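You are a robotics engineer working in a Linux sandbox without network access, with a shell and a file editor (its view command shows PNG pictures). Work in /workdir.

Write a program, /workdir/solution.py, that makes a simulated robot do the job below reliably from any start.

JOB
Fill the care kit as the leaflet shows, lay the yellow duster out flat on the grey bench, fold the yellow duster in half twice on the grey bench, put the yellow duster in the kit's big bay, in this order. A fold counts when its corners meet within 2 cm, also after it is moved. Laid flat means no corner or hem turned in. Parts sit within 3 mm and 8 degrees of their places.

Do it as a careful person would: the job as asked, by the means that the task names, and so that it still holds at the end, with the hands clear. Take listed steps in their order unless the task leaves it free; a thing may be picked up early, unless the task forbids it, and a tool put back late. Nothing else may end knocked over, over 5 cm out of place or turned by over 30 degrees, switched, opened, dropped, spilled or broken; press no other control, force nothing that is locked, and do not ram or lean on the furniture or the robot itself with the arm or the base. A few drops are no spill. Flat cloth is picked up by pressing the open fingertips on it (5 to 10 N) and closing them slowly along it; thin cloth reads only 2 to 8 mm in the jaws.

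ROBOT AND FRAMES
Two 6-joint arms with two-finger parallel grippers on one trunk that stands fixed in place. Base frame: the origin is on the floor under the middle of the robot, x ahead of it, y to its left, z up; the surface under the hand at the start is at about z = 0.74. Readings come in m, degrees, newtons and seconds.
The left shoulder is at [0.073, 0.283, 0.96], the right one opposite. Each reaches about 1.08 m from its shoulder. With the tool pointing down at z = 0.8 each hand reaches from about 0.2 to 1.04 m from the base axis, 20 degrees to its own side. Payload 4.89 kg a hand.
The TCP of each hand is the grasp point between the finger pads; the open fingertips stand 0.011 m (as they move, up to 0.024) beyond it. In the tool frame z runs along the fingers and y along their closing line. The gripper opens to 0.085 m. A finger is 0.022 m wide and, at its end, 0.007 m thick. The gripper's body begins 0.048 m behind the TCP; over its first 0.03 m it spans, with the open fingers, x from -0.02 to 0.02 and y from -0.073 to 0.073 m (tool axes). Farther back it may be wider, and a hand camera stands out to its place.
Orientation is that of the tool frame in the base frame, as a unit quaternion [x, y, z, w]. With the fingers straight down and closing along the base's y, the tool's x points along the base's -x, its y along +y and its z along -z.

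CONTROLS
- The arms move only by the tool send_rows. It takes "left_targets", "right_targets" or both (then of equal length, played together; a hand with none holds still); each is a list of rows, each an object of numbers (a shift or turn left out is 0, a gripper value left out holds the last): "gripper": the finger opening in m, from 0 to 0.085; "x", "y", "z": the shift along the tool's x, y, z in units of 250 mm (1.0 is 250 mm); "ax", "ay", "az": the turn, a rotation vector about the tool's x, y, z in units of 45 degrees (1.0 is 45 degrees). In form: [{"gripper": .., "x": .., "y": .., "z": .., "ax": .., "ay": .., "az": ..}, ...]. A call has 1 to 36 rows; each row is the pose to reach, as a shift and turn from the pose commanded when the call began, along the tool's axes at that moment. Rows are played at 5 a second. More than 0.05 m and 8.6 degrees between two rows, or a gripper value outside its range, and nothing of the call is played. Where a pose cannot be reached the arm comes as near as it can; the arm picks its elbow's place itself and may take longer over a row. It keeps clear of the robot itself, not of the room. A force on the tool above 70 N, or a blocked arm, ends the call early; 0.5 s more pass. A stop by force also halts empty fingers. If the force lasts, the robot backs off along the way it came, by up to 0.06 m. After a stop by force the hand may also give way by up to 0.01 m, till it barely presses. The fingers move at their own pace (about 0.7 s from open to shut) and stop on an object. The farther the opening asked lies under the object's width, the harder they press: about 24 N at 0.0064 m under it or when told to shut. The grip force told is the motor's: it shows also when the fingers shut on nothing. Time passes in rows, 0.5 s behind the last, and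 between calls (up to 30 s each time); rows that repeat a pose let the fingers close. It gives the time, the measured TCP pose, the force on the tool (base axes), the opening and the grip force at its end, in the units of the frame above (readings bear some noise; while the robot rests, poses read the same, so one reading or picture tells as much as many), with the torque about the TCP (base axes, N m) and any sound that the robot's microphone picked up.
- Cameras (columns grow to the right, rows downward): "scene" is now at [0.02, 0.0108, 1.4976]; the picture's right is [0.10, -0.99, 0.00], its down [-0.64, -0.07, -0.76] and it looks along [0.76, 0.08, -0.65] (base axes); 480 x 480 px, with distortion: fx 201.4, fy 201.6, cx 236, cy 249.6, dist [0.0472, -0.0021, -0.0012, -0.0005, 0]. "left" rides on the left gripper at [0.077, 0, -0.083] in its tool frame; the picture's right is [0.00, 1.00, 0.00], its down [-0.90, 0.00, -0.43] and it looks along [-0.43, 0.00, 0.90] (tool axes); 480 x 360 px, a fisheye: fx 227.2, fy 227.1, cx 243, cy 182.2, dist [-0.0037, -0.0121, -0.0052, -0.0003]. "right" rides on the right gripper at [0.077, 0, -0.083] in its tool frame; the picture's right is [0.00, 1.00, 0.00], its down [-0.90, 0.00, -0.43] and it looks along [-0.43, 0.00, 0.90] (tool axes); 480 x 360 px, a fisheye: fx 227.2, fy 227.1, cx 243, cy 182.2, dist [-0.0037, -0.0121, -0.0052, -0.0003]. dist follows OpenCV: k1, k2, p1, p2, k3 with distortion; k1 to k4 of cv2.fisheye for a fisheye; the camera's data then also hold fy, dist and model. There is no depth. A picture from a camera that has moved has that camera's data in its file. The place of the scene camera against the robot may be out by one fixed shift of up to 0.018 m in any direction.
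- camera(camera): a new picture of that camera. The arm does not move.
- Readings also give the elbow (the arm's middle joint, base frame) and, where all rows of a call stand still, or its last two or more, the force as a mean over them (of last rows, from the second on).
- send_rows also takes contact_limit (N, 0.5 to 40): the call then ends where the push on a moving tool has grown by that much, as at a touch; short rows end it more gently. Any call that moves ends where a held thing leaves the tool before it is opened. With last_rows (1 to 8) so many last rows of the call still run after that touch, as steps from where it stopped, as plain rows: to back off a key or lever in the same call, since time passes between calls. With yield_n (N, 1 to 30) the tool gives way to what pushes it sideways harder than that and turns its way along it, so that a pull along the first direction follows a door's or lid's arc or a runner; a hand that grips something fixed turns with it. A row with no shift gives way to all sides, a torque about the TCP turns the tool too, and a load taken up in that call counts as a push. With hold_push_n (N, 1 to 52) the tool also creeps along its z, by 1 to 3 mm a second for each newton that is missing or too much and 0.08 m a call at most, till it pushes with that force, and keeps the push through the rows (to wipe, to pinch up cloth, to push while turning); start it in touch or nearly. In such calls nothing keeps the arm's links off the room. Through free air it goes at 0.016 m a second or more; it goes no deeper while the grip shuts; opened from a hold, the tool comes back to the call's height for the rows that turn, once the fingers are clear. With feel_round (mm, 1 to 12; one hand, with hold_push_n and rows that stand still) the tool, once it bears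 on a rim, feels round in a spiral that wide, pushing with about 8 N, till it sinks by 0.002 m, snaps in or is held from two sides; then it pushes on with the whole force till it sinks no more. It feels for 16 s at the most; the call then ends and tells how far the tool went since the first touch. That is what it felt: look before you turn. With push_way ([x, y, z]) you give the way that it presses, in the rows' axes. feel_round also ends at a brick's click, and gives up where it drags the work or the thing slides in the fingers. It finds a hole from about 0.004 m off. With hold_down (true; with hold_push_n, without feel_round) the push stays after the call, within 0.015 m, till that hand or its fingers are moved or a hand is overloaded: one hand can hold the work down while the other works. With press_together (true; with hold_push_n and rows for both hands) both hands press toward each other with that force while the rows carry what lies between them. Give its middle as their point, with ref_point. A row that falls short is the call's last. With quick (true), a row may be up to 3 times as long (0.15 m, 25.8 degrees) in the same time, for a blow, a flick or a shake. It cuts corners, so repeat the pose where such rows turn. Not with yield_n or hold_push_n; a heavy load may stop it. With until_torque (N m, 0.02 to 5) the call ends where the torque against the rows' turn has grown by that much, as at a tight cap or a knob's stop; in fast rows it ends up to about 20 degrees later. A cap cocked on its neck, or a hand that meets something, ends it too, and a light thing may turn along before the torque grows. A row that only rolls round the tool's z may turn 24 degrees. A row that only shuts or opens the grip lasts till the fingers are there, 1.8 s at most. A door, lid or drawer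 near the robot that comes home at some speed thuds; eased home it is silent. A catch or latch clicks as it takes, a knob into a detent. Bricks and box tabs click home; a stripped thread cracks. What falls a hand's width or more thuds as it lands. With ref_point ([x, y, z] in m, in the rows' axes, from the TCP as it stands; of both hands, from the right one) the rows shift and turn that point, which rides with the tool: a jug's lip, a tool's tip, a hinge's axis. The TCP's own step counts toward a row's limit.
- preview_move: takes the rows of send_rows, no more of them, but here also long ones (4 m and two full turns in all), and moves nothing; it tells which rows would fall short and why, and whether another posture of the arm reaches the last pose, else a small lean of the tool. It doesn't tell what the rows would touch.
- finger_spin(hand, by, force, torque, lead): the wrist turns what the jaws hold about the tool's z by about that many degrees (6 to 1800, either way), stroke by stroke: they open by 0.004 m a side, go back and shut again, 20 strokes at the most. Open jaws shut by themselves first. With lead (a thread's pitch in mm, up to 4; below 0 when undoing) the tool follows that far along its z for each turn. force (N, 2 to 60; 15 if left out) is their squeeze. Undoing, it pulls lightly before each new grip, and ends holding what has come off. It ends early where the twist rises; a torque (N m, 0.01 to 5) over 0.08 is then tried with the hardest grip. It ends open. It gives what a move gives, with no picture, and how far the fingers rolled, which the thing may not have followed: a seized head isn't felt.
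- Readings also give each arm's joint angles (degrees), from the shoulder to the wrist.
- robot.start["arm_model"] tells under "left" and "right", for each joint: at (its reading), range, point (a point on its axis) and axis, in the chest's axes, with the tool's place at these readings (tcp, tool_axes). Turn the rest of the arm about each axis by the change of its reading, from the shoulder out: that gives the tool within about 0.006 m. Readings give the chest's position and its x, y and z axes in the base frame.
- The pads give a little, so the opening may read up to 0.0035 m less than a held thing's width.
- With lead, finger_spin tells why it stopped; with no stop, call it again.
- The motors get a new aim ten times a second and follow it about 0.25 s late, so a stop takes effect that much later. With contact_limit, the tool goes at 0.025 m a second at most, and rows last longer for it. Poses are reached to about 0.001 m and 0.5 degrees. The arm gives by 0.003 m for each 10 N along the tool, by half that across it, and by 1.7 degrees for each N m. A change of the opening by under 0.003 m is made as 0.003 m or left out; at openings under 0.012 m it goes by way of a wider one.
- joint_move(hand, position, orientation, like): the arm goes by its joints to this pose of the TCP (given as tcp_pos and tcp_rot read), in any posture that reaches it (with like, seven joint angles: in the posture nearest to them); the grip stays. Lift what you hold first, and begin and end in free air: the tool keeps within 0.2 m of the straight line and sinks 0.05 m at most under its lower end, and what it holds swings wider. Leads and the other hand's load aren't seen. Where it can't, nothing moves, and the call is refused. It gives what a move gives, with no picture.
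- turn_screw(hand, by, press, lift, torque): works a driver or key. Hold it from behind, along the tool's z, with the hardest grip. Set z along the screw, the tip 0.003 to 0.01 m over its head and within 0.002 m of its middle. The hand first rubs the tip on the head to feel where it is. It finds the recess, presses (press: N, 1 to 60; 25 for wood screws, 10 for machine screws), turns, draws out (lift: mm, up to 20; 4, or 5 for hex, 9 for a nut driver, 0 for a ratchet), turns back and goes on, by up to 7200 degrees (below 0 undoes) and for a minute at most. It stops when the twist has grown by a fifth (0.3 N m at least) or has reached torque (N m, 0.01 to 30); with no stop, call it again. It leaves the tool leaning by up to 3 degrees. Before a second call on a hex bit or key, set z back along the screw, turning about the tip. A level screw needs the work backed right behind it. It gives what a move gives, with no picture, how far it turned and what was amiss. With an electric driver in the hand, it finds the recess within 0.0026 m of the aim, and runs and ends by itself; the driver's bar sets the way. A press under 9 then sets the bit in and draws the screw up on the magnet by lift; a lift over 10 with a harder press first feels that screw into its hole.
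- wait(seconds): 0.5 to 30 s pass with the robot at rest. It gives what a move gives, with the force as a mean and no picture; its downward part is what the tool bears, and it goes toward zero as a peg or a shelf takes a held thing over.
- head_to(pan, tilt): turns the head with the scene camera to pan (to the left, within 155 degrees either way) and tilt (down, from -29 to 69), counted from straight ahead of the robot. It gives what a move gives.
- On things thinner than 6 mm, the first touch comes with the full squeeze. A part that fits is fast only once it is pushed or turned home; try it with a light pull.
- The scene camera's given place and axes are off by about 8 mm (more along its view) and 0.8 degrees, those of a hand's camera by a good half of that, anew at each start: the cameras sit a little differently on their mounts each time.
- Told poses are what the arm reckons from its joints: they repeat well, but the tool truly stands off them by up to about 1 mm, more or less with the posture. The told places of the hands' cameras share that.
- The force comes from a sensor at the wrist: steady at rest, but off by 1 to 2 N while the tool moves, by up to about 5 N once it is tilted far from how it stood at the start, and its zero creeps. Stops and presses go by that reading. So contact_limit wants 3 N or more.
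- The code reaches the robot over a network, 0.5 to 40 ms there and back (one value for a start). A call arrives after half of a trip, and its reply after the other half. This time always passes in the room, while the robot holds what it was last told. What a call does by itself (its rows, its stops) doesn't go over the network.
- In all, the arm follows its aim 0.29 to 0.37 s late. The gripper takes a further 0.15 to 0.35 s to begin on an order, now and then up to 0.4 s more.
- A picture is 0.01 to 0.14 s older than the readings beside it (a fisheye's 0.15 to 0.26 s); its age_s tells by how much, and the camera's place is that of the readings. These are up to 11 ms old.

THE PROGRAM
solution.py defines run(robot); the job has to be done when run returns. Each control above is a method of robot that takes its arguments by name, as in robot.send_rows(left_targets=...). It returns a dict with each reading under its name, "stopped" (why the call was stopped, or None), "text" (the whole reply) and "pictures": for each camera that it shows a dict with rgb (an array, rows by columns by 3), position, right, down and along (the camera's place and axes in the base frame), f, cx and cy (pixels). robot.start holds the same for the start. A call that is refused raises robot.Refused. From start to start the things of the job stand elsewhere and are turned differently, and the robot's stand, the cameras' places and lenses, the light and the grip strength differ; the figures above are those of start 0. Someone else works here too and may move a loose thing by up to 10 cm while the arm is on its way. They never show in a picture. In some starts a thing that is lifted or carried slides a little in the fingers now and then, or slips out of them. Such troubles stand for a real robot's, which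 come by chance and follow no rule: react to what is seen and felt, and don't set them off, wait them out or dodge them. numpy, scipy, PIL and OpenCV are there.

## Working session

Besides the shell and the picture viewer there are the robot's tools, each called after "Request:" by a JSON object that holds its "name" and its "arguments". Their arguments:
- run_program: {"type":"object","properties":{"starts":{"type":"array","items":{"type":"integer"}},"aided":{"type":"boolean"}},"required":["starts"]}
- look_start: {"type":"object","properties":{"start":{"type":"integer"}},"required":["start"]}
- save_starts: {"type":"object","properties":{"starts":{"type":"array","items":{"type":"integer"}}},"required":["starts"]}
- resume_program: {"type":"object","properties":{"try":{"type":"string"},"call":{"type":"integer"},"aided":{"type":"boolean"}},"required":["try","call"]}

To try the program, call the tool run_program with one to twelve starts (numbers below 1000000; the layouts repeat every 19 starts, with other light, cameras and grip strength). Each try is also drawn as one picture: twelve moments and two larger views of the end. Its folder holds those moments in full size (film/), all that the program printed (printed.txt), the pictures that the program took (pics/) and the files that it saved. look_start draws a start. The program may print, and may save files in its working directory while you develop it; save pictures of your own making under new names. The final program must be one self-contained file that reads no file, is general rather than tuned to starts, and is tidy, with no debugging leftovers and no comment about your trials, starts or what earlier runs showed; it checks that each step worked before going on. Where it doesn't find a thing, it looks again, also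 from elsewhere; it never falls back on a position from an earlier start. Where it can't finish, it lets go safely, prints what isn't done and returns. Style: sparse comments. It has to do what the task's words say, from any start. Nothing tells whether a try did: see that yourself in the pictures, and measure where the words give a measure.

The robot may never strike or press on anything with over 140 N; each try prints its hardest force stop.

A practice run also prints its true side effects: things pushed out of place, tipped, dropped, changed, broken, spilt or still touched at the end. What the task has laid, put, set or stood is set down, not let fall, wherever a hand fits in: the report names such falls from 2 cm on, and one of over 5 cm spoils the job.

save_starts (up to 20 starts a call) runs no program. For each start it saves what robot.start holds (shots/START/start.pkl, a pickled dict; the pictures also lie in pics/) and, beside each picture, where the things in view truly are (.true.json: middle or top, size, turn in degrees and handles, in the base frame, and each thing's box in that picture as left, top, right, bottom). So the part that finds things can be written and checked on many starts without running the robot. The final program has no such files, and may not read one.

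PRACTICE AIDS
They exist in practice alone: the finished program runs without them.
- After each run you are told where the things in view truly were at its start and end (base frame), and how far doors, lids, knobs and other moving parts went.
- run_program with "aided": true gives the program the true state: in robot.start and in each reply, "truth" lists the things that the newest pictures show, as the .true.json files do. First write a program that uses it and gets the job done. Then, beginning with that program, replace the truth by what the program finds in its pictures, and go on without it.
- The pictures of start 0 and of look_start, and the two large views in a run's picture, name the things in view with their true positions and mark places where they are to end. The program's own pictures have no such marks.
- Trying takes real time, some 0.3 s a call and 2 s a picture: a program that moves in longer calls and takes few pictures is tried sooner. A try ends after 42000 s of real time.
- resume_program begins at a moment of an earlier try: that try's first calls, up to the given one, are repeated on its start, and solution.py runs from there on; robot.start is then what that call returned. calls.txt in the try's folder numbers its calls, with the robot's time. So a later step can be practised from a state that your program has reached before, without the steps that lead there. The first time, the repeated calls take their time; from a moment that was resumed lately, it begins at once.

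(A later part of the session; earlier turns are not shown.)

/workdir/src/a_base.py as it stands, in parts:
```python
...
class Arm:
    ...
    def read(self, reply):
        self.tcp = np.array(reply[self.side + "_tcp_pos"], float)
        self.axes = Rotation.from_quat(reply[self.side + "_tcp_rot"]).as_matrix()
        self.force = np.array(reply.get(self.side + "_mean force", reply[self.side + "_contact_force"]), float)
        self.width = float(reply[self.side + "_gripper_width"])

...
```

```bash
cd /workdir && cat src/c2_duster.py
```

```text
# ---------------------------------------------------------------- spreading, folding and stowing the duster

def pose(arm, tip, yaw, lean=0, side=0):
    """The hand's pose with its shut fingertips at this place, leaning toward that side as far as its reach allows."""
    R = arm.leaning(tip + TIP * UP, turn(toward(side + 90), lean) @ down(yaw), 0.022)
    return tip - TIP * R[:, 2], R


def scooping(arm, tip, opening, dip, way=90):
    """The hand's pose and opening with its near fingertip at this place, lower than the far one by the angle dip."""
    R = turn(toward(way), -dip) @ down(way - 90 - 90 * arm.sign)
    return tip - fingertip(opening) * R[:, 2] + arm.sign * opening / 2 * R[:, 1], R, opening


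class Duster:
    def __init__(self, scene):
        self.scene, self.rig = scene, scene.rig
        self.arms = self.rig.arms
        self.front = self.y = None
        self.last, self.missed, self.loose, self.drags = np.zeros(3), [], 0, 0

    def begin(self):
        scene = self.scene
        self.front, self.y = scene.front, scene.tray.p[1] - 0.305
        scene.duster = np.zeros((0, 3))
        scene.update()

    def pack(self, kit):
        for _ in range(4):
            try:
                self.begin()
                self.turn_round(self.fold_again(self.fold(self.spread())))
                kit.inspect()
                self.scene.update()
                return self.stow()
            except Trouble as trouble:
                print("duster:", trouble)
                self.let_go()
        raise Trouble("the duster is not folded and in its bay")

    def lookout(self):
        return {arm: (*pose(arm, at([self.front + 0.17, self.y + arm.sign * 0.145], 1.02), -90 * arm.sign), OPEN)
                for arm in self.arms}

    def bare(self, grid):
        """Where nothing but the duster is yellow."""
        tray = self.scene.tray
        parts = (tray.outside(grid.xy) < 0.003) & (tray.local(grid.xy)[..., 0] > BAY[1, 0] + 0.008)
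        return (grid.xy[..., 0] > self.front + 0.001) & ~parts & ~self.scene.leaflet.screens(grid.xy)

    def outline(self, views, right, left, z):
        grid = Grid([self.front - 0.02, self.y - right], [self.front + 0.55, self.y + left], 0.001)
        return Outline(views, grid, self.bare(grid), z, self.scene.tray)

    def look(self, z=BENCH + 0.002):
        def raised(arm, height, aside):
            p = at(arm.p + [0, aside * arm.sign, 0], max(arm.p[2], height))
            return p, arm.leaning(p, arm.R, 0.012)

        self.rig.move({arm: [raised(arm, 0.88, 0.01), raised(arm, 0.97, 0.05), goal]
                       for arm, goal in self.lookout().items()}, rest=3)
        return self.outline([self.rig.look(arm) for arm in self.arms], 0.38, 0.44, z)

    def seek(self):
        """Looks for it all over the bench."""
        views = []
        for y in 0.35, 0, -0.35, -0.6:
            place = at([self.front + 0.17, self.y + y], 0)
            views += self.scene.views(self.scene.nearest(place), [(place, yaw, 0.3) for yaw in (-70, 70)])
        try:
            return self.outline(views, 0.7, 0.62, BENCH + 0.008)
        except Trouble:
            raise Lost("the duster is nowhere to be seen") from None

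    def standing(self, arm, place, yaw, opening):
        """The pose with open fingertips just above this place; for reach it leans only about the closing line."""
        for pitch in sorted(range(-30, 31, 3), key=abs):
            R = down(yaw, pitch)
            p = at(place, self.scene.level(place) + 0.009 + 0.011 * abs(R[2, 0])) - fingertip(opening) * R[:, 2]
            if arm.reaches(p - 0.03 * R[:, 2], R, 0.008):
                break
        return p, R

    def abreast(self, middle, z, apart, way, yaws, *lean):
        """Both hands' poses about this middle; way is the heading from the right one to the left one."""
        return {arm: pose(arm, at(middle, z) + arm.sign * apart / 2 * toward(way), way + yaws[arm], *lean)
                for arm in self.arms}

    def approach(self, spots, opening):
        """The way from where the hands are down to these poses."""
        def above(arm, height, aside):
            p = spots[arm][0] + [0, aside * arm.sign, height]
            return p, arm.leaning(p, spots[arm][1], 0.012), opening

        return [{arm: (arm.p, arm.R) for arm in spots}, {arm: above(arm, 0.16, 0.07) for arm in spots},
                {arm: above(arm, 0.1, 0) for arm in spots}, spots]

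    def clearance(self, spots, route, opening=PINCH):
        """The least room on the way to these poses and along the route; below 0 if the hands cannot go there."""
        if any(self.scene.headroom(p, R, opening) < 0.002 or p[0] < self.front + 0.012 or
               any(norm(p - miss) < 0.015 for miss in self.missed) for p, R in spots.values()):
            return -1
        least, route = 0.03, self.approach(spots, opening) + route
        for k, (start, goal) in enumerate(zip(route, route[1:])):
            ways = {arm: arm.between(start[arm], goal[arm]) for arm in goal}
            angle = max(angle for angle, _ in ways.values())
            count = max(angle / 20, *(norm(goal[arm][0] - start[arm][0]) / 0.04 for arm in goal))
            for s in np.linspace(0, 1, 2 + int(count))[1:]:
                poses = {arm: way(s) for arm, (_, way) in ways.items()}
                if k > 2 and angle > 150 or not all(arm.reaches(*poses[arm], 0.003) for arm in poses):
                    return -1
                least = min(least, self.rig.gap(poses) - 0.018,
                            *(self.scene.room(arm, *poses[arm], opening)[0] - 0.002 for arm in poses))
                if least < 0:
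                    return least
        return least

    def follow(self, route, speed=0.15, rest=0):
        self.rig.move({arm: [step[arm] for step in route] for arm in route[0]}, speed, rest)

    def descend(self, spots, opening):
        self.follow(self.approach(spots, opening)[1:-1], 0.2, 1)
        self.follow([spots], 0.06, 1)

    def press(self, arms, opening):
        """Bears on the cloth with some ten newtons."""
        self.rig.play({arm: [(arm.p, arm.R, opening)] * 12 for arm in arms}, hold_push_n=8)
        self.rig.move({arm: [(arm.p - UP * np.clip(0.0003 * (10 - arm.force[2]), 0, 0.002),)] for arm in arms})

    def gather(self, spots):
        """Presses the open fingertips on the cloth and shuts them."""
        self.descend(spots, PINCH)
        grips = [PINCH] * 9 + [0.034, 0.024, 0.014, 0, 0, 0]
        self.rig.play({arm: [(arm.p, arm.R, grip) for grip in grips] for arm in spots}, hold_push_n=7)
        self.lift(spots)

    def lift(self, spots):
        self.rig.move({arm: [(arm.p + 0.012 * UP, None, 0)] for arm in spots}, 0.05, 1)
        empty = [spots[arm][0] for arm in spots if arm.width < 0.0012]
        self.missed = self.missed + empty if empty else []
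        if empty:
            raise Trouble("the fingers did not get hold of it")

    def release(self, sweep=None):
        arms = [arm for arm in self.arms if arm.grip == 0]
        self.rig.move({arm: [(None, None, 0.04)] for arm in arms}, rest=1)
        if sweep:
            self.follow(sweep, 0.05)
        self.rise(arms)

    def slip_off(self, route):
        """Opens the jaws while going on, so that the finger on the top layer does not push that back."""
        steps = (0, 0.012), (1 / 3, 0.024), (2 / 3, 0.036), (1, 0.036), (1, 0.036)
        self.rig.play({arm: [(arm.p + s * (p - arm.p), R, grip) for s, grip in steps] for arm, (p, R) in route[0].items()})
        self.follow(route[1:], 0.05)
        self.rise(self.arms)

    def rise(self, arms, height=0.04):
        self.rig.move({arm: [(arm.p + height * UP, arm.leaning(arm.p + height * UP, arm.R, 0.008))] for arm in arms}, 0.1)

    def let_go(self):
        """Frees the hands; if it still hangs from one, that one lays it on the bench."""
        self.rig.settle(*self.arms)
        holders = [arm for arm in self.arms if arm.grip == 0 and arm.width > 0.001 and arm.p[2] > BENCH + 0.07]
        holder = max(holders, key=lambda arm: arm.width, default=None)
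        for arm in self.arms:
            if arm.grip == 0 and arm is not holder:
                self.rig.go(arm, grip=PINCH, rest=1)
        if holder:
            other = self.rig.other(holder)
            p = at(other.p + [0, 0.1 * other.sign, 0], max(other.p[2], 0.95))
            self.rig.go(other, p, other.leaning(p, other.R, 0.012))
            self.scene.park(other)
            self.trail(self.trail_route(holder, holder.p, holder.yaw()))
        for arm in self.arms:
            if arm.p[2] < BENCH + 0.06:
                self.rise([arm], 0.06)

    def spread(self):
        """Lifts it and drags it out over the bench, until it lies flat."""
        best = stalled = 0
        for _ in range(14):
            try:
                outline = self.look()
            except Trouble as trouble:
                print("duster:", trouble)
                outline, stalled = self.seek(), 2
            if outline.is_flat(np.interp(self.drags, [3, 9], [0, 0.005])):
                return outline
            self.drags += outline.area > 0.92
            stalled = stalled + 1 if stalled > 1 or outline.area < min(best + 0.04, 0.6) else 0
            best = max(best, outline.area)
            try:
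                plan = stalled < 2 and self.choose_drag(outline)
                self.last = np.zeros(3)
                if plan:
                    self.drag_out(*plan)
                else:
                    best = stalled = 0
                    self.unfurl(outline)
            except Trouble as trouble:
                print("duster:", trouble)
                self.let_go()
        raise Trouble("it does not come to lie flat")

    def trail_route(self, arm, place, yaw):
        """Straight up, and then down aslant across the bench."""
        near, far = (at([self.front + x, self.y + arm.sign * y], z) for x, y, z in ((0.05, -0.15, 1.16), (0.27, 0.1, 0.765)))
        return [{arm: pose(arm, tip, yaw)} for tip in (
            at(place, max(place[2], 0.86)), at(place, 1.16) + 0.3 * at(near - place, 0), near,
            0.2 * near + 0.8 * far - 0.03 * UP, far, at(far, BENCH + 0.008))]

    def trail(self, route):
        self.follow(route[:3], 0.15, 4)
        self.follow(route[3:], 0.12, 1)
        self.release()

    def unfurl(self, outline):
        """Hangs it from one hand, and lays it out again."""
        for arm in sorted(self.arms, key=lambda arm: -arm.sign * (outline.middle[1] - self.y / 2)):
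            self.scene.park(self.rig.other(arm))
            self.scene.travel(arm, *self.lookout()[arm])
            for (place, way), side in itertools.product(outline.singles(), (90, -90)):
                spots = {arm: self.standing(arm, place, heading(way) + side, PINCH)}
                route = self.trail_route(arm, place, heading(way) + side)
                if self.clearance(spots, route) > 0:
                    self.gather(spots)
                    return self.trail(route)
        self.missed = []
        raise Trouble("no hand finds a place to take it by")

    def drag_route(self, apart, yaws, away):
        """It hangs, trails over the bench, and comes down with the held hem pointing ahead, so that this lies out."""
        y = self.y - max(apart / 2 - 0.138, 0)
        steps, end, lean = (([(0.06, 1.11), (-0.025, 1.11), (-0.025, 0.855), (0.1, 0.8)], 0.273, -40) if away else
                            ([(0.3, 1.075), (0.355, 1.028), (0.305, 0.985), (0.165, 0.845)], 0.084, 40))
        steps += [(end + 0.007 * np.sign(lean), 0.765, lean), (end, 0.749, lean), (end, 0.745)]
        return [self.abreast([self.front + x, y], z, apart, 90, yaws, *rest) for x, z, *rest in steps]

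    def choose_drag(self, outline):
        for places, inward, hem in outline.pairs(self.last)[:12]:
            plans = []
            for (p, q), *turns in itertools.product((places, places[::-1]), (-180, 0), (0, -180)):
                way, apart, yaws = heading(p - q), norm(p - q), dict(zip(self.arms, turns))
                away = not hem or inward @ toward(way - 90) < 0
                spots = {arm: self.standing(arm, place, way + yaws[arm], PINCH) for arm, place in zip(self.arms, (p, q))}
                lifted = [self.abreast((p + q) / 2, z, apart, way, yaws) for z in (0.82, 0.92)]
                if abs(wrap(way - 90)) < 125:
                    room = self.clearance(spots, lifted + self.drag_route(apart, yaws, away))
                    plans.append((min(room, 0.01) + 0.004 * away * (room > 0) - 1e-5 * abs(wrap(way - 90)), room,
                                  spots, lifted, apart, yaws, away))
            best = max(plans, key=lambda plan: plan[0])
            if best[1] > 0:
                return best[2:]
        return None

    def drag_out(self, spots, lifted, apart, yaws, away):
        self.gather(spots)
        self.follow([*lifted, self.drag_route(apart, yaws, away)[0]], rest=3)
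        self.rig.move({arm: [(arm.p + [0, arm.sign * (0.44 - apart) / 2, 0],)] for arm in self.arms}, contact_limit=3)
        self.rig.settle(*self.arms)
        apart = max(norm(self.arms[0].p - self.arms[1].p) - 0.008, apart + 0.002)
        self.rig.move({arm: [(None, None, 0)] for arm in self.arms})
        if min(arm.width for arm in self.arms) < 0.001:
            raise Trouble("it slipped out of the fingers")
        route = self.drag_route(apart, yaws, away)
        self.follow(route[:2], 0.13, 4)
        self.follow(route[2:-2], 0.13, 1)
        self.follow(route[-2:], 0.05)
        self.last = toward(0 if away else 180)
        self.smooth(self.last)

    def smooth(self, way):
        """Opens the fingertips pressed on the pleats that they made, and strokes the corners outward."""
        steps = [(0, 0, 0)] * 6 + [(grip / 2, 0, grip) for grip in np.arange(0.012, 0.045, 0.004)]
        steps += [(0.022 + 0.015 * s, 0.0035 * s, PINCH) for s in np.linspace(0, 1.2, 7).clip(0, 1)]
        self.rig.play({arm: [(arm.p + ahead * way + [0, aside * arm.sign, 0], arm.R, grip) for ahead, aside, grip in steps]
                       for arm in self.arms}, hold_push_n=4)
        self.rise(self.arms)

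    def fold(self, outline):
        """Lifts it by the middles of two hems, so that it hangs in half, and lays it down sideways."""
        a, b, c, d = outline.corners()
        near, far = (outline.points[np.argmin(norm(outline.points - middle))] for middle in ((a + b) / 2, (c + d) / 2))
        along = unit(far - near)
        places = near + 0.014 * along, far - 0.014 * along
        apart, plans = norm(far - near) - 0.028, []
        for y in sorted(self.y + np.linspace(-0.09, 0.09, 7), key=abs):
            side = 1 if y > self.y - 0.02 else -1
            for (p, q), *turns in itertools.product((places, places[::-1]), (0, 180), (0, 180)):
                way, yaws = heading(p - q), dict(zip(self.arms, turns))
                swung = 180 * (abs(way) > 90)
                spots = {arm: self.standing(arm, place, way + yaws[arm], PINCH) for arm, place in zip(self.arms, (p, q))}
                route = [self.abreast((p + q) / 2, z, apart, way, yaws) for z in (0.8, 0.925)]
                route += [self.abreast([self.front + 0.175, y + side * s], z, apart, swung, yaws, lean, 90 * side)
                          for s, z, lean in LAYING]
                plans.append((self.clearance(spots, route), spots, route, side))
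            room, spots, route, side = max(plans, key=lambda plan: plan[0])
            if room > 0.008:
                break
        if room < 0:
            raise Trouble("the hands have no room for the first fold")
        self.gather(spots)
        self.follow(route[:4], 0.12, 3)
        self.follow(route[4:-1], 0.1)
        self.release(route[-1:])
        self.loose = -side
        outline = self.look(BENCH + 0.004)
        self.check(outline, SIDE)
        return outline

    def check(self, outline, length, tolerance=0.014):
        if not outline.whole or abs(outline.sides() - 0.004 - [SIDE / 2, length] * 2).max() > tolerance:
            raise Trouble("its corners do not meet")

    def scoop(self, outline, layers):
        """Draws its near edge out over the bench's, where the near fingers lift all layers into the jaws."""
        a, b = outline.corners()[:2]
        apart, way = norm(a - b) - 0.032, heading(a - b)
        middle = at((a + b) / 2 - 0.016 * toward(way - 90), BENCH + 0.009)
        spots = {arm: scooping(arm, middle + arm.sign * apart / 2 * toward(way), 0.056, 0, way)[:2] for arm in self.arms}
        if self.clearance(spots, []) < 0:
            raise Trouble("the hands have no room at its near edge")
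        self.descend(spots, 0.056)
        edge = at([self.front - TRIM, middle[1]], BENCH)

        def step(ahead, high, opening, dip):
            return {arm: scooping(arm, edge + [ahead, arm.sign * apart / 2, high], opening, dip) for arm in self.arms}

        def play(table):
            steps = [step(*row) for a, b in zip(table, table[1:]) for row in np.linspace(a, b, 5)[1:]]
            self.rig.play({arm: [step[arm] for step in steps] for arm in self.arms})

        for more in 0, 0.004, 0.008:
            table = SCOOP - np.outer([1, 1, 1, 0.5, 0, 0, 0, 0, 0, 0], [more, 0, 0, 0])
            self.press(self.arms, 0.056)
            self.follow([{arm: (at(p, arm.p[2]), R) for arm, (p, R, _) in step(*table[0]).items()}], 0.04)
            self.follow([step(*table[0])], 0.05)
            play(table)
            self.lift(spots)
            if self.holds(layers):
                return edge, apart, OVERHANG + more + FLANGE
            self.follow([step(*table[-1])], 0.05)
            play(table[[9, 8, 7, 5]])
            self.follow([step(*table[0])], 0.05)
        raise Trouble("the fingers do not get all its layers")

    def holds(self, layers):
        return min(arm.width for arm in self.arms) > 0.0008 + layers * LAYER

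    def carry(self, middle, apart, steps, way=90):
        """The route of both hands with a scooped edge; the steps are (ahead of this middle, height, lean)."""
        yaws = dict(zip(self.arms, (-180, 0)))
        return [self.abreast(middle + ahead * toward(way - 90), z, apart, way, yaws, lean) for ahead, z, lean in steps]

    def margin(self):
        """How far the loose corners stand out beside the hand, judged by the hems just ahead of it."""
        arm = self.rig.left if self.loose > 0 else self.rig.right
        view = self.rig.look(arm)
        aside, ahead = np.meshgrid(np.arange(-0.004, 0.024, 0.0005), np.linspace(0.03, 0.04, 7))
        points = at(arm.tcp, BENCH + 0.003) + np.dstack([ahead, arm.sign * aside, 0 * ahead])
        hem = np.median(np.where(view.sample(view.yellow(), points) > 0.5, aside, aside.min()).max(1))
        return 1.4 * hem - 0.004

    def fold_again(self, outline):
        """Takes the near end over to the far one; the hands lean there, since a sharp bend would leave it standing."""
        edge, apart, bite = self.scoop(outline, 2)
        length, margin = outline.sides()[1::2].mean() - bite + FLANGE, self.margin()
        self.follow(self.carry(edge, apart, [(0.05, 0.8, 0), (0.14, 0.855, 0)]), 0.08, 2)
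        grid = Grid(edge + [length - 0.08, -0.13, 0], edge + [length + 0.03, 0.13, 0], 0.001)
        views = [self.rig.look(arm) for arm in self.arms]
        _, _, c, d = Outline(views, grid, self.bare(grid), BENCH + 0.003, self.scene.tray).corners()
        if abs(norm(d - c) - SIDE / 2) > 0.02:
            raise Trouble("its far end does not lie flat")
        middle = (c + d) / 2 + self.loose * ((norm(d - c) - apart) / 2 - margin) * unit(d - c)
        for lean in 25, 18, 10, 0:
            steps = [(-0.03, 0.8), (-0.001, 0.773), (0.002, 0.765), (0.023, 0.767), (0.044, 0.771)]
            route = self.carry(middle, apart, [(ahead - bite, z, lean) for ahead, z in steps], heading(d - c))
            if min(self.scene.room(arm, *route[-1][arm], 0.036)[0] for arm in self.arms) > 0.008:
                break
        self.follow(route[:3], 0.06, 1)
        self.slip_off(route[3:])
        outline = self.look(BENCH + 0.007)
        self.check(outline, SIDE / 2)
        return outline

    def turn_round(self, outline):
        """Presses on its middle and swings it round, so that the open edge comes to the front."""
        a, b, c, d = outline.quad
        arm, yaw = self.rig.left, heading(a + d - b - c)
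        self.scene.park(self.rig.right)
        spots = {arm: self.standing(arm, outline.middle, yaw, 0.075)}
        if self.clearance(spots, [], 0.075) < 0:
            raise Trouble("the hand has no room to turn it")
        self.descend(spots, 0.075)
        self.press([arm], 0.075)
        place = at([self.front + 0.12, np.clip(0, self.y - 0.07, self.y + 0.06)], arm.p[2])
        self.rig.move({arm: [(place,), (place, down(0)), (place, down(-90))]}, 0.05, 1)
        self.rig.play({arm: [(place + k * 0.008 * UP, arm.R, arm.grip) for k in range(1, 7)]})
        self.rise([arm], 0.1)

    def stow(self):
        """Takes it by its open edge, and lays it into the bay from the far side."""
        tray = self.scene.tray
        outline = self.look(BENCH + 0.007)
        self.check(outline, SIDE / 2)
        edge, apart, bite = self.scoop(outline, 4)
        self.follow(self.carry(edge, apart, [(0.045, 0.82, 0), (0.12, 0.92, 0)]), 0.08)
        for lean in -25, -20, -15, -10, 0:
            route = self.carry(tray.place((BAY[0, 0], 0), 0), apart, [
                (0.12, 0.92, 0), (0.18, 0.905, 0), (0.176, 0.9 - bite, 0), (0.075 + bite, 0.82, lean / 2),
                (0.036 + bite, 0.782, lean), (0.026 + bite, 0.769, lean), (0.005 + bite, 0.774, lean),
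                (0.015, 0.787, lean)], heading(tray.R[:, 1]))
            if all(arm.reaches(*route[-1][arm], least=0.16) for arm in self.arms):
                break
        self.follow(route[:2], 0.1, 2)
        self.follow(route[2:6], 0.06, 1)
        self.slip_off(route[6:])
        self.follow([route[0]])
        self.scene.park(self.rig.right)
        views = self.scene.views(self.rig.left, [(tray.place((-0.02, 0), 0), 0, 0.25)])
        outline = self.outline(views, 0, 0.5, FLOOR + 0.007)
        self.check(outline, SIDE / 2, 0.028)
        corners = tray.local(outline.quad)
        if (corners < BAY[0] - 0.004).any() or (corners > BAY[1] + 0.004).any():
            raise Trouble("it does not lie inside the bay")
```

```bash
cd /workdir && cat src/*.py > solution.py && python3 -c "import ast;ast.parse(open('solution.py').read())" && python3 -m pyflakes solution.py 2>&1 | head; cp -r src dev/src_092; cp solution.py dev/solution_092.py; cat src/d_run.py; sed -n 1,60p src/a_base.py; grep -n "open(" solution.py
```

```text
python3.13: No module named pyflakes
# ---------------------------------------------------------------- the job

def run(robot):
    rig = Rig(robot)
    scene = Scene(rig)
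    kit, duster = Kit(scene), Duster(scene)
    steps = [("finding the things", scene.survey), ("filling the kit", kit.fill),
             ("spreading, folding and stowing the duster", lambda: duster.pack(kit)),
             ("checking the kit", kit.fill)]
    for k, (_, step) in enumerate(steps):
        try:
            step()
        except Exception as trouble:
            print("Not done (%r): %s." % (trouble, "; ".join(name for name, _ in steps[k:])))
            break
    endings = [kit.abandon] if kit.held else [duster.let_go]
    if scene.leaflet:
        endings += [functools.partial(scene.park, arm) for arm in rig.arms]
    for ending in endings:
        try:
            ending()
        except Exception as trouble:
            print("While clearing the hands:", trouble)
"""Fills the care kit, then spreads the duster, folds it twice and lays it in the big bay."""
import functools
import itertools

import cv2
import numpy as np
from scipy.ndimage import gaussian_filter1d, minimum_filter1d
from scipy.spatial.transform import Rotation

BENCH = 0.74
UP = np.array([0.0, 0.0, 1.0])
OPEN = 0.085
CORNERS = np.array(list(itertools.product((-1, 1), repeat=3)))


class Trouble(Exception):
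    """A step did not go as planned."""


class Lost(Exception):
    """A thing of the job cannot be found any more."""


# ---------------------------------------------------------------- geometry

def unit(v):
    v = np.asarray(v, float)
    return v / (np.linalg.norm(v, axis=-1, keepdims=True) + 1e-12)


def norm(v):
    return np.linalg.norm(v, axis=-1)


def at(xy, z):
    return np.array([xy[0], xy[1], z], float)


def heading(v):
    return float(np.degrees(np.arctan2(v[1], v[0])))


def toward(degrees):
    return np.array([np.cos(np.radians(degrees)), np.sin(np.radians(degrees)), 0.0])


def wrap(degrees, period=360):
    return (degrees + period / 2) % period - period / 2


def turn(axis, degrees):
    return Rotation.from_rotvec(unit(axis) * np.radians(degrees)).as_matrix()


def aligning(a, b):
    """The least turn that takes direction a to b."""
    return turn(np.cross(a, b), heading([a @ b, norm(np.cross(a, b))]))


def rotvec(R):
```

Request:
{"name": "run_program", "arguments": {"starts": [1024,1025,1026,1027,1028,1029,1030,1031,1032,1033,1034,1035]}}

```text
start 1024: the program ran to its end; ended at 851 s after 392 calls; force stops 0; side effects: none; picture: runs/092_start1024/film.png
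truly, at the start (base frame, m): green wax tin middle [0.798, -0.484, 0.766], turned 16.0 degrees; red wax tin middle [0.581, -0.349, 0.766], turned -93.0 degrees; oil bottle middle [0.785, -0.404, 0.79], turned 163.0 degrees; cream filler stick middle [0.57, -0.473, 0.783], turned -93.0 degrees; orange filler stick middle [0.592, -0.42, 0.783], turned -93.0 degrees; brown filler stick middle [0.68, -0.354, 0.783], turned -93.0 degrees; black filler stick middle [0.668, -0.415, 0.783], turned -93.0 degrees; round wax brush middle [0.76, -0.346, 0.788], turned 74.0 degrees; yellow duster middle [0.687, -0.069, 0.76], its own corners [[0.755, -0.032, 0.754], [0.763, -0.142, 0.741], [0.655, -0.023, 0.784], [0.698, 0.043, 0.741]], 21% lying open; grey bench top [0.845, -0.09, 0.74], turned -90.0 degrees; kit's big bay top [0.644, 0.235, 0.746], turned -90.0 degrees; polish parts board middle [0.678, -0.416, 0.744], turned -93.0 degrees; care kit tray middle [0.705, 0.235, 0.751], turned -90.0 degrees
truly, at the end (base frame, m): green wax tin middle [0.78, 0.313, 0.764], turned 121.0 degrees; red wax tin middle [0.781, 0.235, 0.764], turned -63.0 degrees; oil bottle middle [0.78, 0.158, 0.788], turned 162.0 degrees; cream filler stick middle [0.842, 0.331, 0.781], turned 12.0 degrees; orange filler stick middle [0.841, 0.286, 0.781], turned -18.0 degrees; brown filler stick middle [0.841, 0.241, 0.781], turned -18.0 degrees; black filler stick middle [0.841, 0.196, 0.781], turned -122.0 degrees; round wax brush middle [0.84, 0.144, 0.786], turned 59.0 degrees; yellow duster middle [0.65, 0.241, 0.749], its own corners [[0.573, 0.312, 0.747], [0.574, 0.313, 0.749], [0.569, 0.316, 0.751], [0.578, 0.313, 0.752]], 27% lying open; grey bench top [0.845, -0.09, 0.74], turned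 -90.0 degrees; kit's big bay top [0.647, 0.236, 0.746], turned -90.0 degrees; care kit tray middle [0.708, 0.236, 0.751], turned -90.0 degrees

start 1025: the program ran to its end; ended at 1138 s after 487 calls; force stops 0; side effects: none; picture: runs/092_start1025/film.png
truly, at the start (base frame, m): green wax tin middle [0.832, -0.272, 0.766], turned -69.0 degrees; red wax tin middle [0.556, -0.19, 0.765], turned -10.0 degrees; oil bottle middle [0.794, -0.188, 0.79], turned 20.0 degrees; cream filler stick middle [0.61, -0.274, 0.783], turned -89.0 degrees; orange filler stick middle [0.629, -0.22, 0.783], turned -89.0 degrees; brown filler stick middle [0.712, -0.148, 0.783], turned -89.0 degrees; black filler stick middle [0.703, -0.21, 0.783], turned -89.0 degrees; round wax brush middle [0.877, -0.176, 0.78], turned 78.0 degrees; yellow duster middle [0.685, 0.13, 0.759], its own corners [[0.742, 0.178, 0.741], [0.783, 0.082, 0.744], [0.675, 0.172, 0.785], [0.612, 0.211, 0.745]], 22% lying open; grey bench top [0.845, 0.11, 0.74], turned -90.0 degrees; kit's big bay top [0.644, 0.435, 0.746], turned -90.0 degrees; polish parts board middle [0.713, -0.21, 0.744], turned -89.0 degrees; care kit tray middle [0.705, 0.435, 0.751], turned -90.0 degrees
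truly, at the end (base frame, m): green wax tin middle [0.779, 0.512, 0.764], turned -24.0 degrees; red wax tin middle [0.779, 0.434, 0.764], turned -39.0 degrees; oil bottle middle [0.777, 0.356, 0.788], turned 20.0 degrees; cream filler stick middle [0.84, 0.529, 0.781], turned -104.0 degrees; orange filler stick middle [0.84, 0.484, 0.781], turned -14.0 degrees; brown filler stick middle [0.839, 0.439, 0.781], turned -74.0 degrees; black filler stick middle [0.839, 0.393, 0.781], turned -28.0 degrees; round wax brush middle [0.838, 0.342, 0.786], turned 138.0 degrees; yellow duster middle [0.648, 0.437, 0.75], its own corners [[0.578, 0.362, 0.754], [0.571, 0.365, 0.747], [0.567, 0.361, 0.749], [0.578, 0.363, 0.752]], 26% lying open; grey bench top [0.845, 0.11, 0.74], turned -90.0 degrees; kit's big bay top [0.645, 0.434, 0.746], turned -90.0 degrees; care kit tray middle [0.706, 0.434, 0.751], turned -90.0 degrees
duster: its corners do not meet

start 1026: the program ran to its end; ended at 889 s after 394 calls; force stops 0; side effects: none; picture: runs/092_start1026/film.png
truly, at the start (base frame, m): green wax tin middle [0.777, -0.27, 0.766], turned -60.0 degrees; red wax tin middle [0.543, -0.267, 0.763], turned 161.0 degrees; oil bottle middle [0.93, -0.247, 0.757], turned -87.0 degrees; cream filler stick middle [0.602, -0.271, 0.783], turned -89.0 degrees; orange filler stick middle [0.621, -0.216, 0.783], turned -89.0 degrees; brown filler stick middle [0.704, -0.144, 0.783], turned -89.0 degrees; black filler stick middle [0.696, -0.206, 0.783], turned -89.0 degrees; round wax brush middle [0.75, -0.182, 0.788], turned -178.0 degrees; yellow duster middle [0.71, 0.117, 0.761], its own corners [[0.76, 0.179, 0.741], [0.799, 0.079, 0.741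], [0.659, 0.146, 0.762], [0.68, 0.211, 0.741]], 20% lying open; grey bench top [0.845, 0.11, 0.74], turned -90.0 degrees; kit's big bay top [0.644, 0.435, 0.746], turned -90.0 degrees; polish parts board middle [0.706, -0.206, 0.744], turned -89.0 degrees; care kit tray middle [0.705, 0.435, 0.751], turned -90.0 degrees
truly, at the end (base frame, m): green wax tin middle [0.778, 0.511, 0.764], turned -30.0 degrees; red wax tin middle [0.777, 0.434, 0.764], turned 132.0 degrees; oil bottle middle [0.777, 0.355, 0.788], turned -81.0 degrees; cream filler stick middle [0.839, 0.528, 0.781], turned -103.0 degrees; orange filler stick middle [0.839, 0.484, 0.781], turned -13.0 degrees; brown filler stick middle [0.837, 0.439, 0.781], turned 32.0 degrees; black filler stick middle [0.838, 0.393, 0.781], turned -29.0 degrees; round wax brush middle [0.837, 0.342, 0.786], turned -132.0 degrees; yellow duster middle [0.647, 0.429, 0.75], its own corners [[0.571, 0.36, 0.761], [0.581, 0.376, 0.755], [0.563, 0.363, 0.749], [0.566, 0.367, 0.747]], 26% lying open; grey bench top [0.845, 0.11, 0.74], turned -90.0 degrees; kit's big bay top [0.644, 0.434, 0.746], turned -91.0 degrees; care kit tray middle [0.705, 0.434, 0.751], turned -91.0 degrees

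start 1027: the program ran to its end; ended at 3040 s after 1081 calls; force stops 0; side effects: none; picture: runs/092_start1027/film.png
truly, at the start (base frame, m): green wax tin middle [0.846, -0.156, 0.766], turned 48.0 degrees; red wax tin middle [0.563, -0.156, 0.766], turned -125.0 degrees; oil bottle middle [0.92, -0.259, 0.757], turned 89.0 degrees; cream filler stick middle [0.599, -0.278, 0.783], turned -89.0 degrees; orange filler stick middle [0.618, -0.224, 0.783], turned -89.0 degrees; brown filler stick middle [0.703, -0.153, 0.783], turned -89.0 degrees; black filler stick middle [0.693, -0.215, 0.783], turned -89.0 degrees; round wax brush middle [0.736, -0.254, 0.788], turned 76.0 degrees; yellow duster middle [0.665, 0.077, 0.761], its own corners [[0.732, 0.108, 0.748], [0.743, 0.009, 0.746], [0.628, 0.101, 0.792], [0.671, 0.191, 0.741]], 21% lying open; grey bench top [0.845, 0.11, 0.74], turned -90.0 degrees; kit's big bay top [0.644, 0.435, 0.746], turned -90.0 degrees; care kit tray middle [0.705, 0.435, 0.751], turned -90.0 degrees; polish parts board middle [0.703, -0.215, 0.744], turned -89.0 degrees
truly, at the end (base frame, m): green wax tin middle [0.777, 0.514, 0.764], turned 63.0 degrees; red wax tin middle [0.777, 0.437, 0.764], turned -124.0 degrees; oil bottle middle [0.777, 0.359, 0.788], turned 30.0 degrees; cream filler stick middle [0.838, 0.532, 0.781], turned -105.0 degrees; orange filler stick middle [0.838, 0.487, 0.781], turned -15.0 degrees; brown filler stick middle [0.838, 0.442, 0.781], turned -75.0 degrees; black filler stick middle [0.838, 0.397, 0.781], turned 1.0 degrees; round wax brush middle [0.838, 0.346, 0.786], turned 134.0 degrees; yellow duster middle [0.711, 0.115, 0.743], its own corners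 [[0.808, 0.269, 0.741], [0.54, 0.248, 0.741], [0.583, -0.067, 0.741], [0.808, 0.003, 0.741]], 89% lying open; grey bench top [0.845, 0.11, 0.74], turned -90.0 degrees; kit's big bay top [0.644, 0.436, 0.746], turned -90.0 degrees; care kit tray middle [0.705, 0.436, 0.751], turned -90.0 degrees
duster: the fingers did not get hold of it
duster: it does not come to lie flat
duster: it does not come to lie flat
duster: its corners do not meet
duster: it does not come to lie flat
Not done (Trouble('the duster is not folded and in its bay')): spreading, folding and stowing the duster; checking the kit.

start 1028: the program ran to its end; ended at 742 s after 355 calls; force stops 0; side effects: none; picture: runs/092_start1028/film.png
truly, at the start (base frame, m): green wax tin middle [0.511, -0.24, 0.766], turned 22.0 degrees; red wax tin middle [0.444, -0.337, 0.764], turned 176.0 degrees; oil bottle middle [0.732, -0.236, 0.79], turned -5.0 degrees; cream filler stick middle [0.514, -0.383, 0.783], turned -76.0 degrees; orange filler stick middle [0.52, -0.326, 0.783], turned -76.0 degrees; brown filler stick middle [0.586, -0.238, 0.783], turned -76.0 degrees; black filler stick middle [0.591, -0.3, 0.783], turned -76.0 degrees; round wax brush middle [0.699, -0.319, 0.788], turned 16.0 degrees; yellow duster middle [0.604, -0.014, 0.762], its own corners [[0.658, 0.052, 0.741], [0.701, -0.038, 0.741], [0.585, 0.014, 0.797], [0.57, 0.089, 0.741]], 20% lying open; grey bench top [0.745, 0.01, 0.74], turned -90.0 degrees; kit's big bay top [0.544, 0.335, 0.746], turned -90.0 degrees; care kit tray middle [0.605, 0.335, 0.751], turned -90.0 degrees; polish parts board middle [0.601, -0.298, 0.744], turned -76.0 degrees; care kit leaflet middle [0.915, 0.045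, 0.873], turned -95.0 degrees
truly, at the end (base frame, m): green wax tin middle [0.677, 0.413, 0.764], turned 38.0 degrees; red wax tin middle [0.677, 0.335, 0.764], turned -139.0 degrees; oil bottle middle [0.677, 0.257, 0.788], turned -5.0 degrees; cream filler stick middle [0.738, 0.431, 0.781], turned 14.0 degrees; orange filler stick middle [0.738, 0.386, 0.781], turned -1.0 degrees; brown filler stick middle [0.738, 0.34, 0.781], turned -61.0 degrees; black filler stick middle [0.738, 0.296, 0.781], turned -136.0 degrees; round wax brush middle [0.738, 0.244, 0.786], turned -14.0 degrees; yellow duster middle [0.546, 0.333, 0.75], its own corners [[0.468, 0.26, 0.749], [0.467, 0.266, 0.752], [0.475, 0.262, 0.754], [0.468, 0.258, 0.747]], 25% lying open; grey bench top [0.745, 0.01, 0.74], turned -90.0 degrees; kit's big bay top [0.544, 0.335, 0.746], turned -90.0 degrees; care kit tray middle [0.605, 0.335, 0.751], turned -90.0 degrees

start 1029: the program ran to its end; ended at 1379 s after 565 calls; force stops 0; side effects: none; picture: runs/092_start1029/film.png
truly, at the start (base frame, m): green wax tin middle [0.834, -0.33, 0.766], turned -40.0 degrees; red wax tin middle [0.572, -0.193, 0.766], turned -76.0 degrees; oil bottle middle [0.775, -0.183, 0.79], turned -177.0 degrees; cream filler stick middle [0.596, -0.336, 0.783], turned -87.0 degrees; orange filler stick middle [0.613, -0.281, 0.783], turned -87.0 degrees; brown filler stick middle [0.695, -0.207, 0.783], turned -87.0 degrees; black filler stick middle [0.688, -0.269, 0.783], turned -87.0 degrees; round wax brush middle [0.564, -0.253, 0.788], turned -86.0 degrees; yellow duster middle [0.713, 0.032, 0.763], its own corners [[0.772, 0.046, 0.741], [0.784, -0.042, 0.744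], [0.682, 0.081, 0.781], [0.681, 0.134, 0.744]], 19% lying open; grey bench top [0.845, 0.06, 0.74], turned -90.0 degrees; kit's big bay top [0.644, 0.385, 0.746], turned -90.0 degrees; polish parts board middle [0.698, -0.268, 0.744], turned -87.0 degrees; care kit tray middle [0.705, 0.385, 0.751], turned -90.0 degrees
truly, at the end (base frame, m): green wax tin middle [0.778, 0.464, 0.764], turned 9.0 degrees; red wax tin middle [0.778, 0.386, 0.764], turned -77.0 degrees; oil bottle middle [0.778, 0.307, 0.788], turned -177.0 degrees; cream filler stick middle [0.839, 0.481, 0.781], turned -87.0 degrees; orange filler stick middle [0.838, 0.436, 0.781], turned -12.0 degrees; brown filler stick middle [0.839, 0.391, 0.781], turned -57.0 degrees; black filler stick middle [0.839, 0.346, 0.781], turned -27.0 degrees; round wax brush middle [0.838, 0.294, 0.786], turned -41.0 degrees; yellow duster middle [0.651, 0.386, 0.753], its own corners [[0.569, 0.308, 0.749], [0.568, 0.326, 0.747], [0.581, 0.319, 0.767], [0.587, 0.334, 0.751]], 27% lying open; grey bench top [0.845, 0.06, 0.74], turned -90.0 degrees; kit's big bay top [0.644, 0.385, 0.746], turned -90.0 degrees; care kit tray middle [0.705, 0.385, 0.751], turned -90.0 degrees
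survey: the right camera's views do not agree
cream stick: no hand can take it
brush: no hand can take it
green tin: it does not show where it was

start 1030: the program ran to its end; ended at 759 s after 359 calls; force stops 0; side effects: none; picture: runs/092_start1030/film.png
truly, at the start (base frame, m): green wax tin middle [0.778, -0.298, 0.763], turned 162.0 degrees; red wax tin middle [0.474, -0.229, 0.766], turned -152.0 degrees; oil bottle middle [0.666, -0.261, 0.79], turned -160.0 degrees; cream filler stick middle [0.49, -0.381, 0.783], turned -99.0 degrees; orange filler stick middle [0.518, -0.33, 0.783], turned -99.0 degrees; brown filler stick middle [0.613, -0.275, 0.783], turned -99.0 degrees; black filler stick middle [0.593, -0.334, 0.783], turned -99.0 degrees; round wax brush middle [0.669, -0.38, 0.788], turned -90.0 degrees; yellow duster middle [0.611, 0.032, 0.762], its own corners [[0.67, 0.067, 0.741], [0.701, -0.019, 0.741], [0.617, 0.049, 0.799], [0.584, 0.129, 0.741]], 21% lying open; grey bench top [0.745, 0.01, 0.74], turned -90.0 degrees; kit's big bay top [0.544, 0.335, 0.746], turned -90.0 degrees; care kit tray middle [0.605, 0.335, 0.751], turned -90.0 degrees; polish parts board middle [0.603, -0.336, 0.744], turned -99.0 degrees; care kit leaflet middle [0.929, 0.115, 0.873], turned -100.0 degrees
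truly, at the end (base frame, m): green wax tin middle [0.677, 0.414, 0.764], turned -151.0 degrees; red wax tin middle [0.677, 0.335, 0.764], turned -153.0 degrees; oil bottle middle [0.677, 0.258, 0.788], turned -157.0 degrees; cream filler stick middle [0.738, 0.432, 0.781], turned -84.0 degrees; orange filler stick middle [0.738, 0.387, 0.781], turned -24.0 degrees; brown filler stick middle [0.738, 0.341, 0.781], turned -69.0 degrees; black filler stick middle [0.738, 0.296, 0.781], turned -39.0 degrees; round wax brush middle [0.738, 0.245, 0.786], turned -123.0 degrees; yellow duster middle [0.544, 0.334, 0.75], its own corners [[0.47, 0.257, 0.749], [0.467, 0.264, 0.754], [0.474, 0.261, 0.754], [0.466, 0.257, 0.747]], 26% lying open; grey bench top [0.745, 0.01, 0.74], turned -90.0 degrees; kit's big bay top [0.544, 0.336, 0.746], turned -90.0 degrees; care kit tray middle [0.605, 0.336, 0.751], turned -90.0 degrees

start 1031: the program ran to its end; ended at 883 s after 381 calls; force stops 0; side effects: none; picture: runs/092_start1031/film.png
truly, at the start (base frame, m): green wax tin middle [0.552, -0.305, 0.766], turned -106.0 degrees; red wax tin middle [0.419, -0.189, 0.766], turned 151.0 degrees; oil bottle middle [0.587, -0.181, 0.79], turned 21.0 degrees; cream filler stick middle [0.447, -0.321, 0.783], turned -81.0 degrees; orange filler stick middle [0.459, -0.265, 0.783], turned -81.0 degrees; brown filler stick middle [0.532, -0.183, 0.783], turned -81.0 degrees; black filler stick middle [0.531, -0.245, 0.783], turned -81.0 degrees; round wax brush middle [0.71, -0.241, 0.78], turned -5.0 degrees; yellow duster middle [0.524, 0.035, 0.764], its own corners [[0.578, 0.054, 0.741], [0.593, -0.029, 0.741], [0.506, 0.065, 0.807],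 [0.545, 0.136, 0.741]], 20% lying open; grey bench top [0.695, 0.06, 0.74], turned -90.0 degrees; kit's big bay top [0.494, 0.385, 0.746], turned -90.0 degrees; polish parts board middle [0.541, -0.244, 0.744], turned -81.0 degrees; care kit tray middle [0.555, 0.385, 0.751], turned -90.0 degrees; care kit leaflet middle [0.842, 0.028, 0.873], turned -84.0 degrees
truly, at the end (base frame, m): green wax tin middle [0.626, 0.464, 0.764], turned -91.0 degrees; red wax tin middle [0.626, 0.385, 0.764], turned 152.0 degrees; oil bottle middle [0.625, 0.307, 0.788], turned 21.0 degrees; cream filler stick middle [0.687, 0.481, 0.781], turned -111.0 degrees; orange filler stick middle [0.687, 0.436, 0.781], turned -6.0 degrees; brown filler stick middle [0.687, 0.391, 0.781], turned -21.0 degrees; black filler stick middle [0.687, 0.346, 0.781], turned 24.0 degrees; round wax brush middle [0.687, 0.294, 0.786], turned 41.0 degrees; yellow duster middle [0.493, 0.382, 0.75], its own corners [[0.42, 0.311, 0.763], [0.417, 0.314, 0.762], [0.417, 0.307, 0.762], [0.428, 0.315, 0.747]], 27% lying open; grey bench top [0.695, 0.06, 0.74], turned -90.0 degrees; kit's big bay top [0.493, 0.385, 0.746], turned -90.0 degrees; care kit tray middle [0.554, 0.385, 0.751], turned -90.0 degrees
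duster: the fingers did not get hold of it

start 1032: the program ran to its end; ended at 874 s after 420 calls; force stops 0; side effects: none; picture: runs/092_start1032/film.png
truly, at the start (base frame, m): green wax tin middle [0.892, -0.367, 0.763], turned -48.0 degrees; red wax tin middle [0.668, -0.29, 0.766], turned -83.0 degrees; oil bottle middle [0.802, -0.334, 0.79], turned -70.0 degrees; cream filler stick middle [0.617, -0.42, 0.783], turned -97.0 degrees; orange filler stick middle [0.643, -0.369, 0.783], turned -97.0 degrees; brown filler stick middle [0.736, -0.309, 0.783], turned -97.0 degrees; black filler stick middle [0.719, -0.37, 0.783], turned -97.0 degrees; round wax brush middle [0.81, -0.434, 0.788], turned -83.0 degrees; yellow duster middle [0.729, -0.072, 0.761], its own corners [[0.77, -0.007, 0.741], [0.832, -0.082, 0.743], [0.684, -0.051, 0.79], [0.663, 0.025, 0.741]], 21% lying open; grey bench top [0.895, -0.04, 0.74], turned -90.0 degrees; kit's big bay top [0.694, 0.285, 0.746], turned -90.0 degrees; polish parts board middle [0.729, -0.371, 0.744], turned -97.0 degrees; care kit tray middle [0.755, 0.285, 0.751], turned -90.0 degrees
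truly, at the end (base frame, m): green wax tin middle [0.829, 0.361, 0.764], turned -58.0 degrees; red wax tin middle [0.827, 0.283, 0.764], turned -53.0 degrees; oil bottle middle [0.826, 0.205, 0.788], turned -41.0 degrees; cream filler stick middle [0.89, 0.378, 0.781], turned -49.0 degrees; orange filler stick middle [0.889, 0.332, 0.781], turned -21.0 degrees; brown filler stick middle [0.888, 0.287, 0.781], turned -22.0 degrees; black filler stick middle [0.888, 0.242, 0.781], turned -158.0 degrees; round wax brush middle [0.887, 0.191, 0.786], turned -111.0 degrees; yellow duster middle [0.7, 0.29, 0.75], its own corners [[0.623, 0.363, 0.751], [0.625, 0.365, 0.748], [0.628, 0.367, 0.747], [0.626, 0.361, 0.752]], 26% lying open; grey bench top [0.895, -0.04, 0.74], turned -90.0 degrees; kit's big bay top [0.695, 0.284, 0.746], turned -91.0 degrees
black stick: stopped in row 27 (left hand): the held thing left the tool; the commanded pose is now the measured one
brush: it does not show where it was
green tin: it does not show where it was

start 1033: the program ran to its end; ended at 718 s after 338 calls; force stops 0; side effects: none; picture: runs/092_start1033/film.png
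truly, at the start (base frame, m): green wax tin middle [0.569, -0.404, 0.766], turned 20.0 degrees; red wax tin middle [0.388, -0.284, 0.766], turned -99.0 degrees; oil bottle middle [0.499, -0.431, 0.79], turned 47.0 degrees; cream filler stick middle [0.414, -0.422, 0.783], turned -88.0 degrees; orange filler stick middle [0.432, -0.368, 0.783], turned -88.0 degrees; brown filler stick middle [0.515, -0.295, 0.783], turned -88.0 degrees; black filler stick middle [0.507, -0.357, 0.783], turned -88.0 degrees; round wax brush middle [0.703, -0.298, 0.78], turned 75.0 degrees; yellow duster middle [0.47, -0.079, 0.758], its own corners [[0.526, -0.046, 0.741], [0.581, -0.102, 0.741], [0.399, -0.061, 0.741], [0.449, 0.02, 0.741]], 23% lying open; grey bench top [0.695, -0.04, 0.74], turned -90.0 degrees; kit's big bay top [0.494, 0.285, 0.746], turned -90.0 degrees; polish parts board middle [0.517, -0.357, 0.744], turned -88.0 degrees; care kit leaflet middle [0.85, 0.002, 0.873], turned -88.0 degrees; care kit tray middle [0.555, 0.285, 0.751], turned -90.0 degrees
truly, at the end (base frame, m): green wax tin middle [0.627, 0.364, 0.764], turned 139.0 degrees; red wax tin middle [0.627, 0.285, 0.764], turned -68.0 degrees; oil bottle middle [0.626, 0.207, 0.788], turned 78.0 degrees; cream filler stick middle [0.688, 0.382, 0.781], turned 32.0 degrees; orange filler stick middle [0.687, 0.336, 0.781], turned -13.0 degrees; brown filler stick middle [0.688, 0.292, 0.781], turned -88.0 degrees; black filler stick middle [0.688, 0.246, 0.781], turned -88.0 degrees; round wax brush middle [0.688, 0.195, 0.786], turned 44.0 degrees; yellow duster middle [0.497, 0.291, 0.751], its own corners [[0.422, 0.363, 0.747], [0.427, 0.367, 0.761], [0.419, 0.364, 0.75], [0.423, 0.361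, 0.749]], 25% lying open; grey bench top [0.695, -0.04, 0.74], turned -90.0 degrees; kit's big bay top [0.494, 0.286, 0.746], turned -90.0 degrees; care kit tray middle [0.555, 0.286, 0.751], turned -90.0 degrees; polish parts board middle [0.517, -0.357, 0.744], turned -88.0 degrees
duster: the fingers did not get hold of it

start 1034: the program ran to its end; ended at 874 s after 376 calls; force stops 0; side effects: none; picture: runs/092_start1034/film.png
truly, at the start (base frame, m): green wax tin middle [0.798, -0.359, 0.766], turned 40.0 degrees; red wax tin middle [0.527, -0.306, 0.766], turned -83.0 degrees; oil bottle middle [0.595, -0.258, 0.79], turned -162.0 degrees; cream filler stick middle [0.571, -0.386, 0.783], turned -88.0 degrees; orange filler stick middle [0.589, -0.331, 0.783], turned -88.0 degrees; brown filler stick middle [0.671, -0.257, 0.783], turned -88.0 degrees; black filler stick middle [0.663, -0.32, 0.783], turned -88.0 degrees; round wax brush middle [0.492, -0.362, 0.78], turned 65.0 degrees; yellow duster middle [0.574, 0.037, 0.761], its own corners [[0.627, 0.062, 0.741], [0.672, -0.006, 0.741], [0.542, 0.08, 0.784], [0.516, 0.113, 0.741]], 20% lying open; grey bench top [0.795, 0.01, 0.74], turned -90.0 degrees; kit's big bay top [0.594, 0.335, 0.746], turned -90.0 degrees; polish parts board middle [0.673, -0.319, 0.744], turned -88.0 degrees; care kit tray middle [0.655, 0.335, 0.751], turned -90.0 degrees; care kit leaflet middle [0.943, -0.017, 0.873], turned -89.0 degrees
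truly, at the end (base frame, m): green wax tin middle [0.729, 0.41, 0.764], turned 84.0 degrees; red wax tin middle [0.726, 0.332, 0.764], turned -83.0 degrees; oil bottle middle [0.725, 0.255, 0.788], turned -162.0 degrees; cream filler stick middle [0.79, 0.427, 0.781], turned 16.0 degrees; orange filler stick middle [0.789, 0.383, 0.781], turned 46.0 degrees; brown filler stick middle [0.787, 0.337, 0.781], turned -14.0 degrees; black filler stick middle [0.786, 0.292, 0.781], turned -14.0 degrees; round wax brush middle [0.785, 0.24, 0.786], turned 20.0 degrees; yellow duster middle [0.6, 0.331, 0.75], its own corners [[0.52, 0.263, 0.756], [0.523, 0.26, 0.747], [0.522, 0.26, 0.749], [0.52, 0.265, 0.754]], 27% lying open; grey bench top [0.795, 0.01, 0.74], turned -90.0 degrees; kit's big bay top [0.594, 0.336, 0.746], turned -91.0 degrees; care kit tray middle [0.655, 0.334, 0.751], turned -91.0 degrees

start 1035: the program ran to its end; ended at 1075 s after 442 calls; force stops 0; side effects: none; picture: runs/092_start1035/film.png
truly, at the start (base frame, m): green wax tin middle [0.76, -0.415, 0.766], turned 0.0 degrees; red wax tin middle [0.51, -0.291, 0.766], turned -68.0 degrees; oil bottle middle [0.752, -0.34, 0.79], turned -177.0 degrees; cream filler stick middle [0.532, -0.435, 0.783], turned -85.0 degrees; orange filler stick middle [0.548, -0.379, 0.783], turned -85.0 degrees; brown filler stick middle [0.626, -0.302, 0.783], turned -85.0 degrees; black filler stick middle [0.622, -0.365, 0.783], turned -85.0 degrees; round wax brush middle [0.681, -0.297, 0.788], turned -171.0 degrees; yellow duster middle [0.623, -0.025, 0.763], its own corners [[0.66, 0.036, 0.741], [0.718, -0.036, 0.742], [0.592, -0.006, 0.794], [0.532, 0.024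, 0.742]], 18% lying open; grey bench top [0.795, -0.04, 0.74], turned -90.0 degrees; kit's big bay top [0.594, 0.285, 0.746], turned -90.0 degrees; polish parts board middle [0.632, -0.364, 0.744], turned -85.0 degrees; care kit tray middle [0.655, 0.285, 0.751], turned -90.0 degrees
truly, at the end (base frame, m): green wax tin middle [0.728, 0.363, 0.764], turned -30.0 degrees; red wax tin middle [0.727, 0.286, 0.764], turned -67.0 degrees; oil bottle middle [0.726, 0.207, 0.788], turned -147.0 degrees; cream filler stick middle [0.788, 0.382, 0.781], turned 35.0 degrees; orange filler stick middle [0.788, 0.336, 0.781], turned -25.0 degrees; brown filler stick middle [0.788, 0.292, 0.781], turned -10.0 degrees; black filler stick middle [0.788, 0.246, 0.781], turned 5.0 degrees; round wax brush middle [0.788, 0.194, 0.786], turned -126.0 degrees; yellow duster middle [0.594, 0.291, 0.75], its own corners [[0.515, 0.368, 0.747], [0.526, 0.362, 0.758], [0.524, 0.362, 0.75], [0.515, 0.366, 0.748]], 27% lying open; grey bench top [0.795, -0.04, 0.74], turned -90.0 degrees; kit's big bay top [0.594, 0.285, 0.746], turned -90.0 degrees; care kit tray middle [0.655, 0.285, 0.751], turned -90.0 degrees
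green tin: it does not show where it was
```

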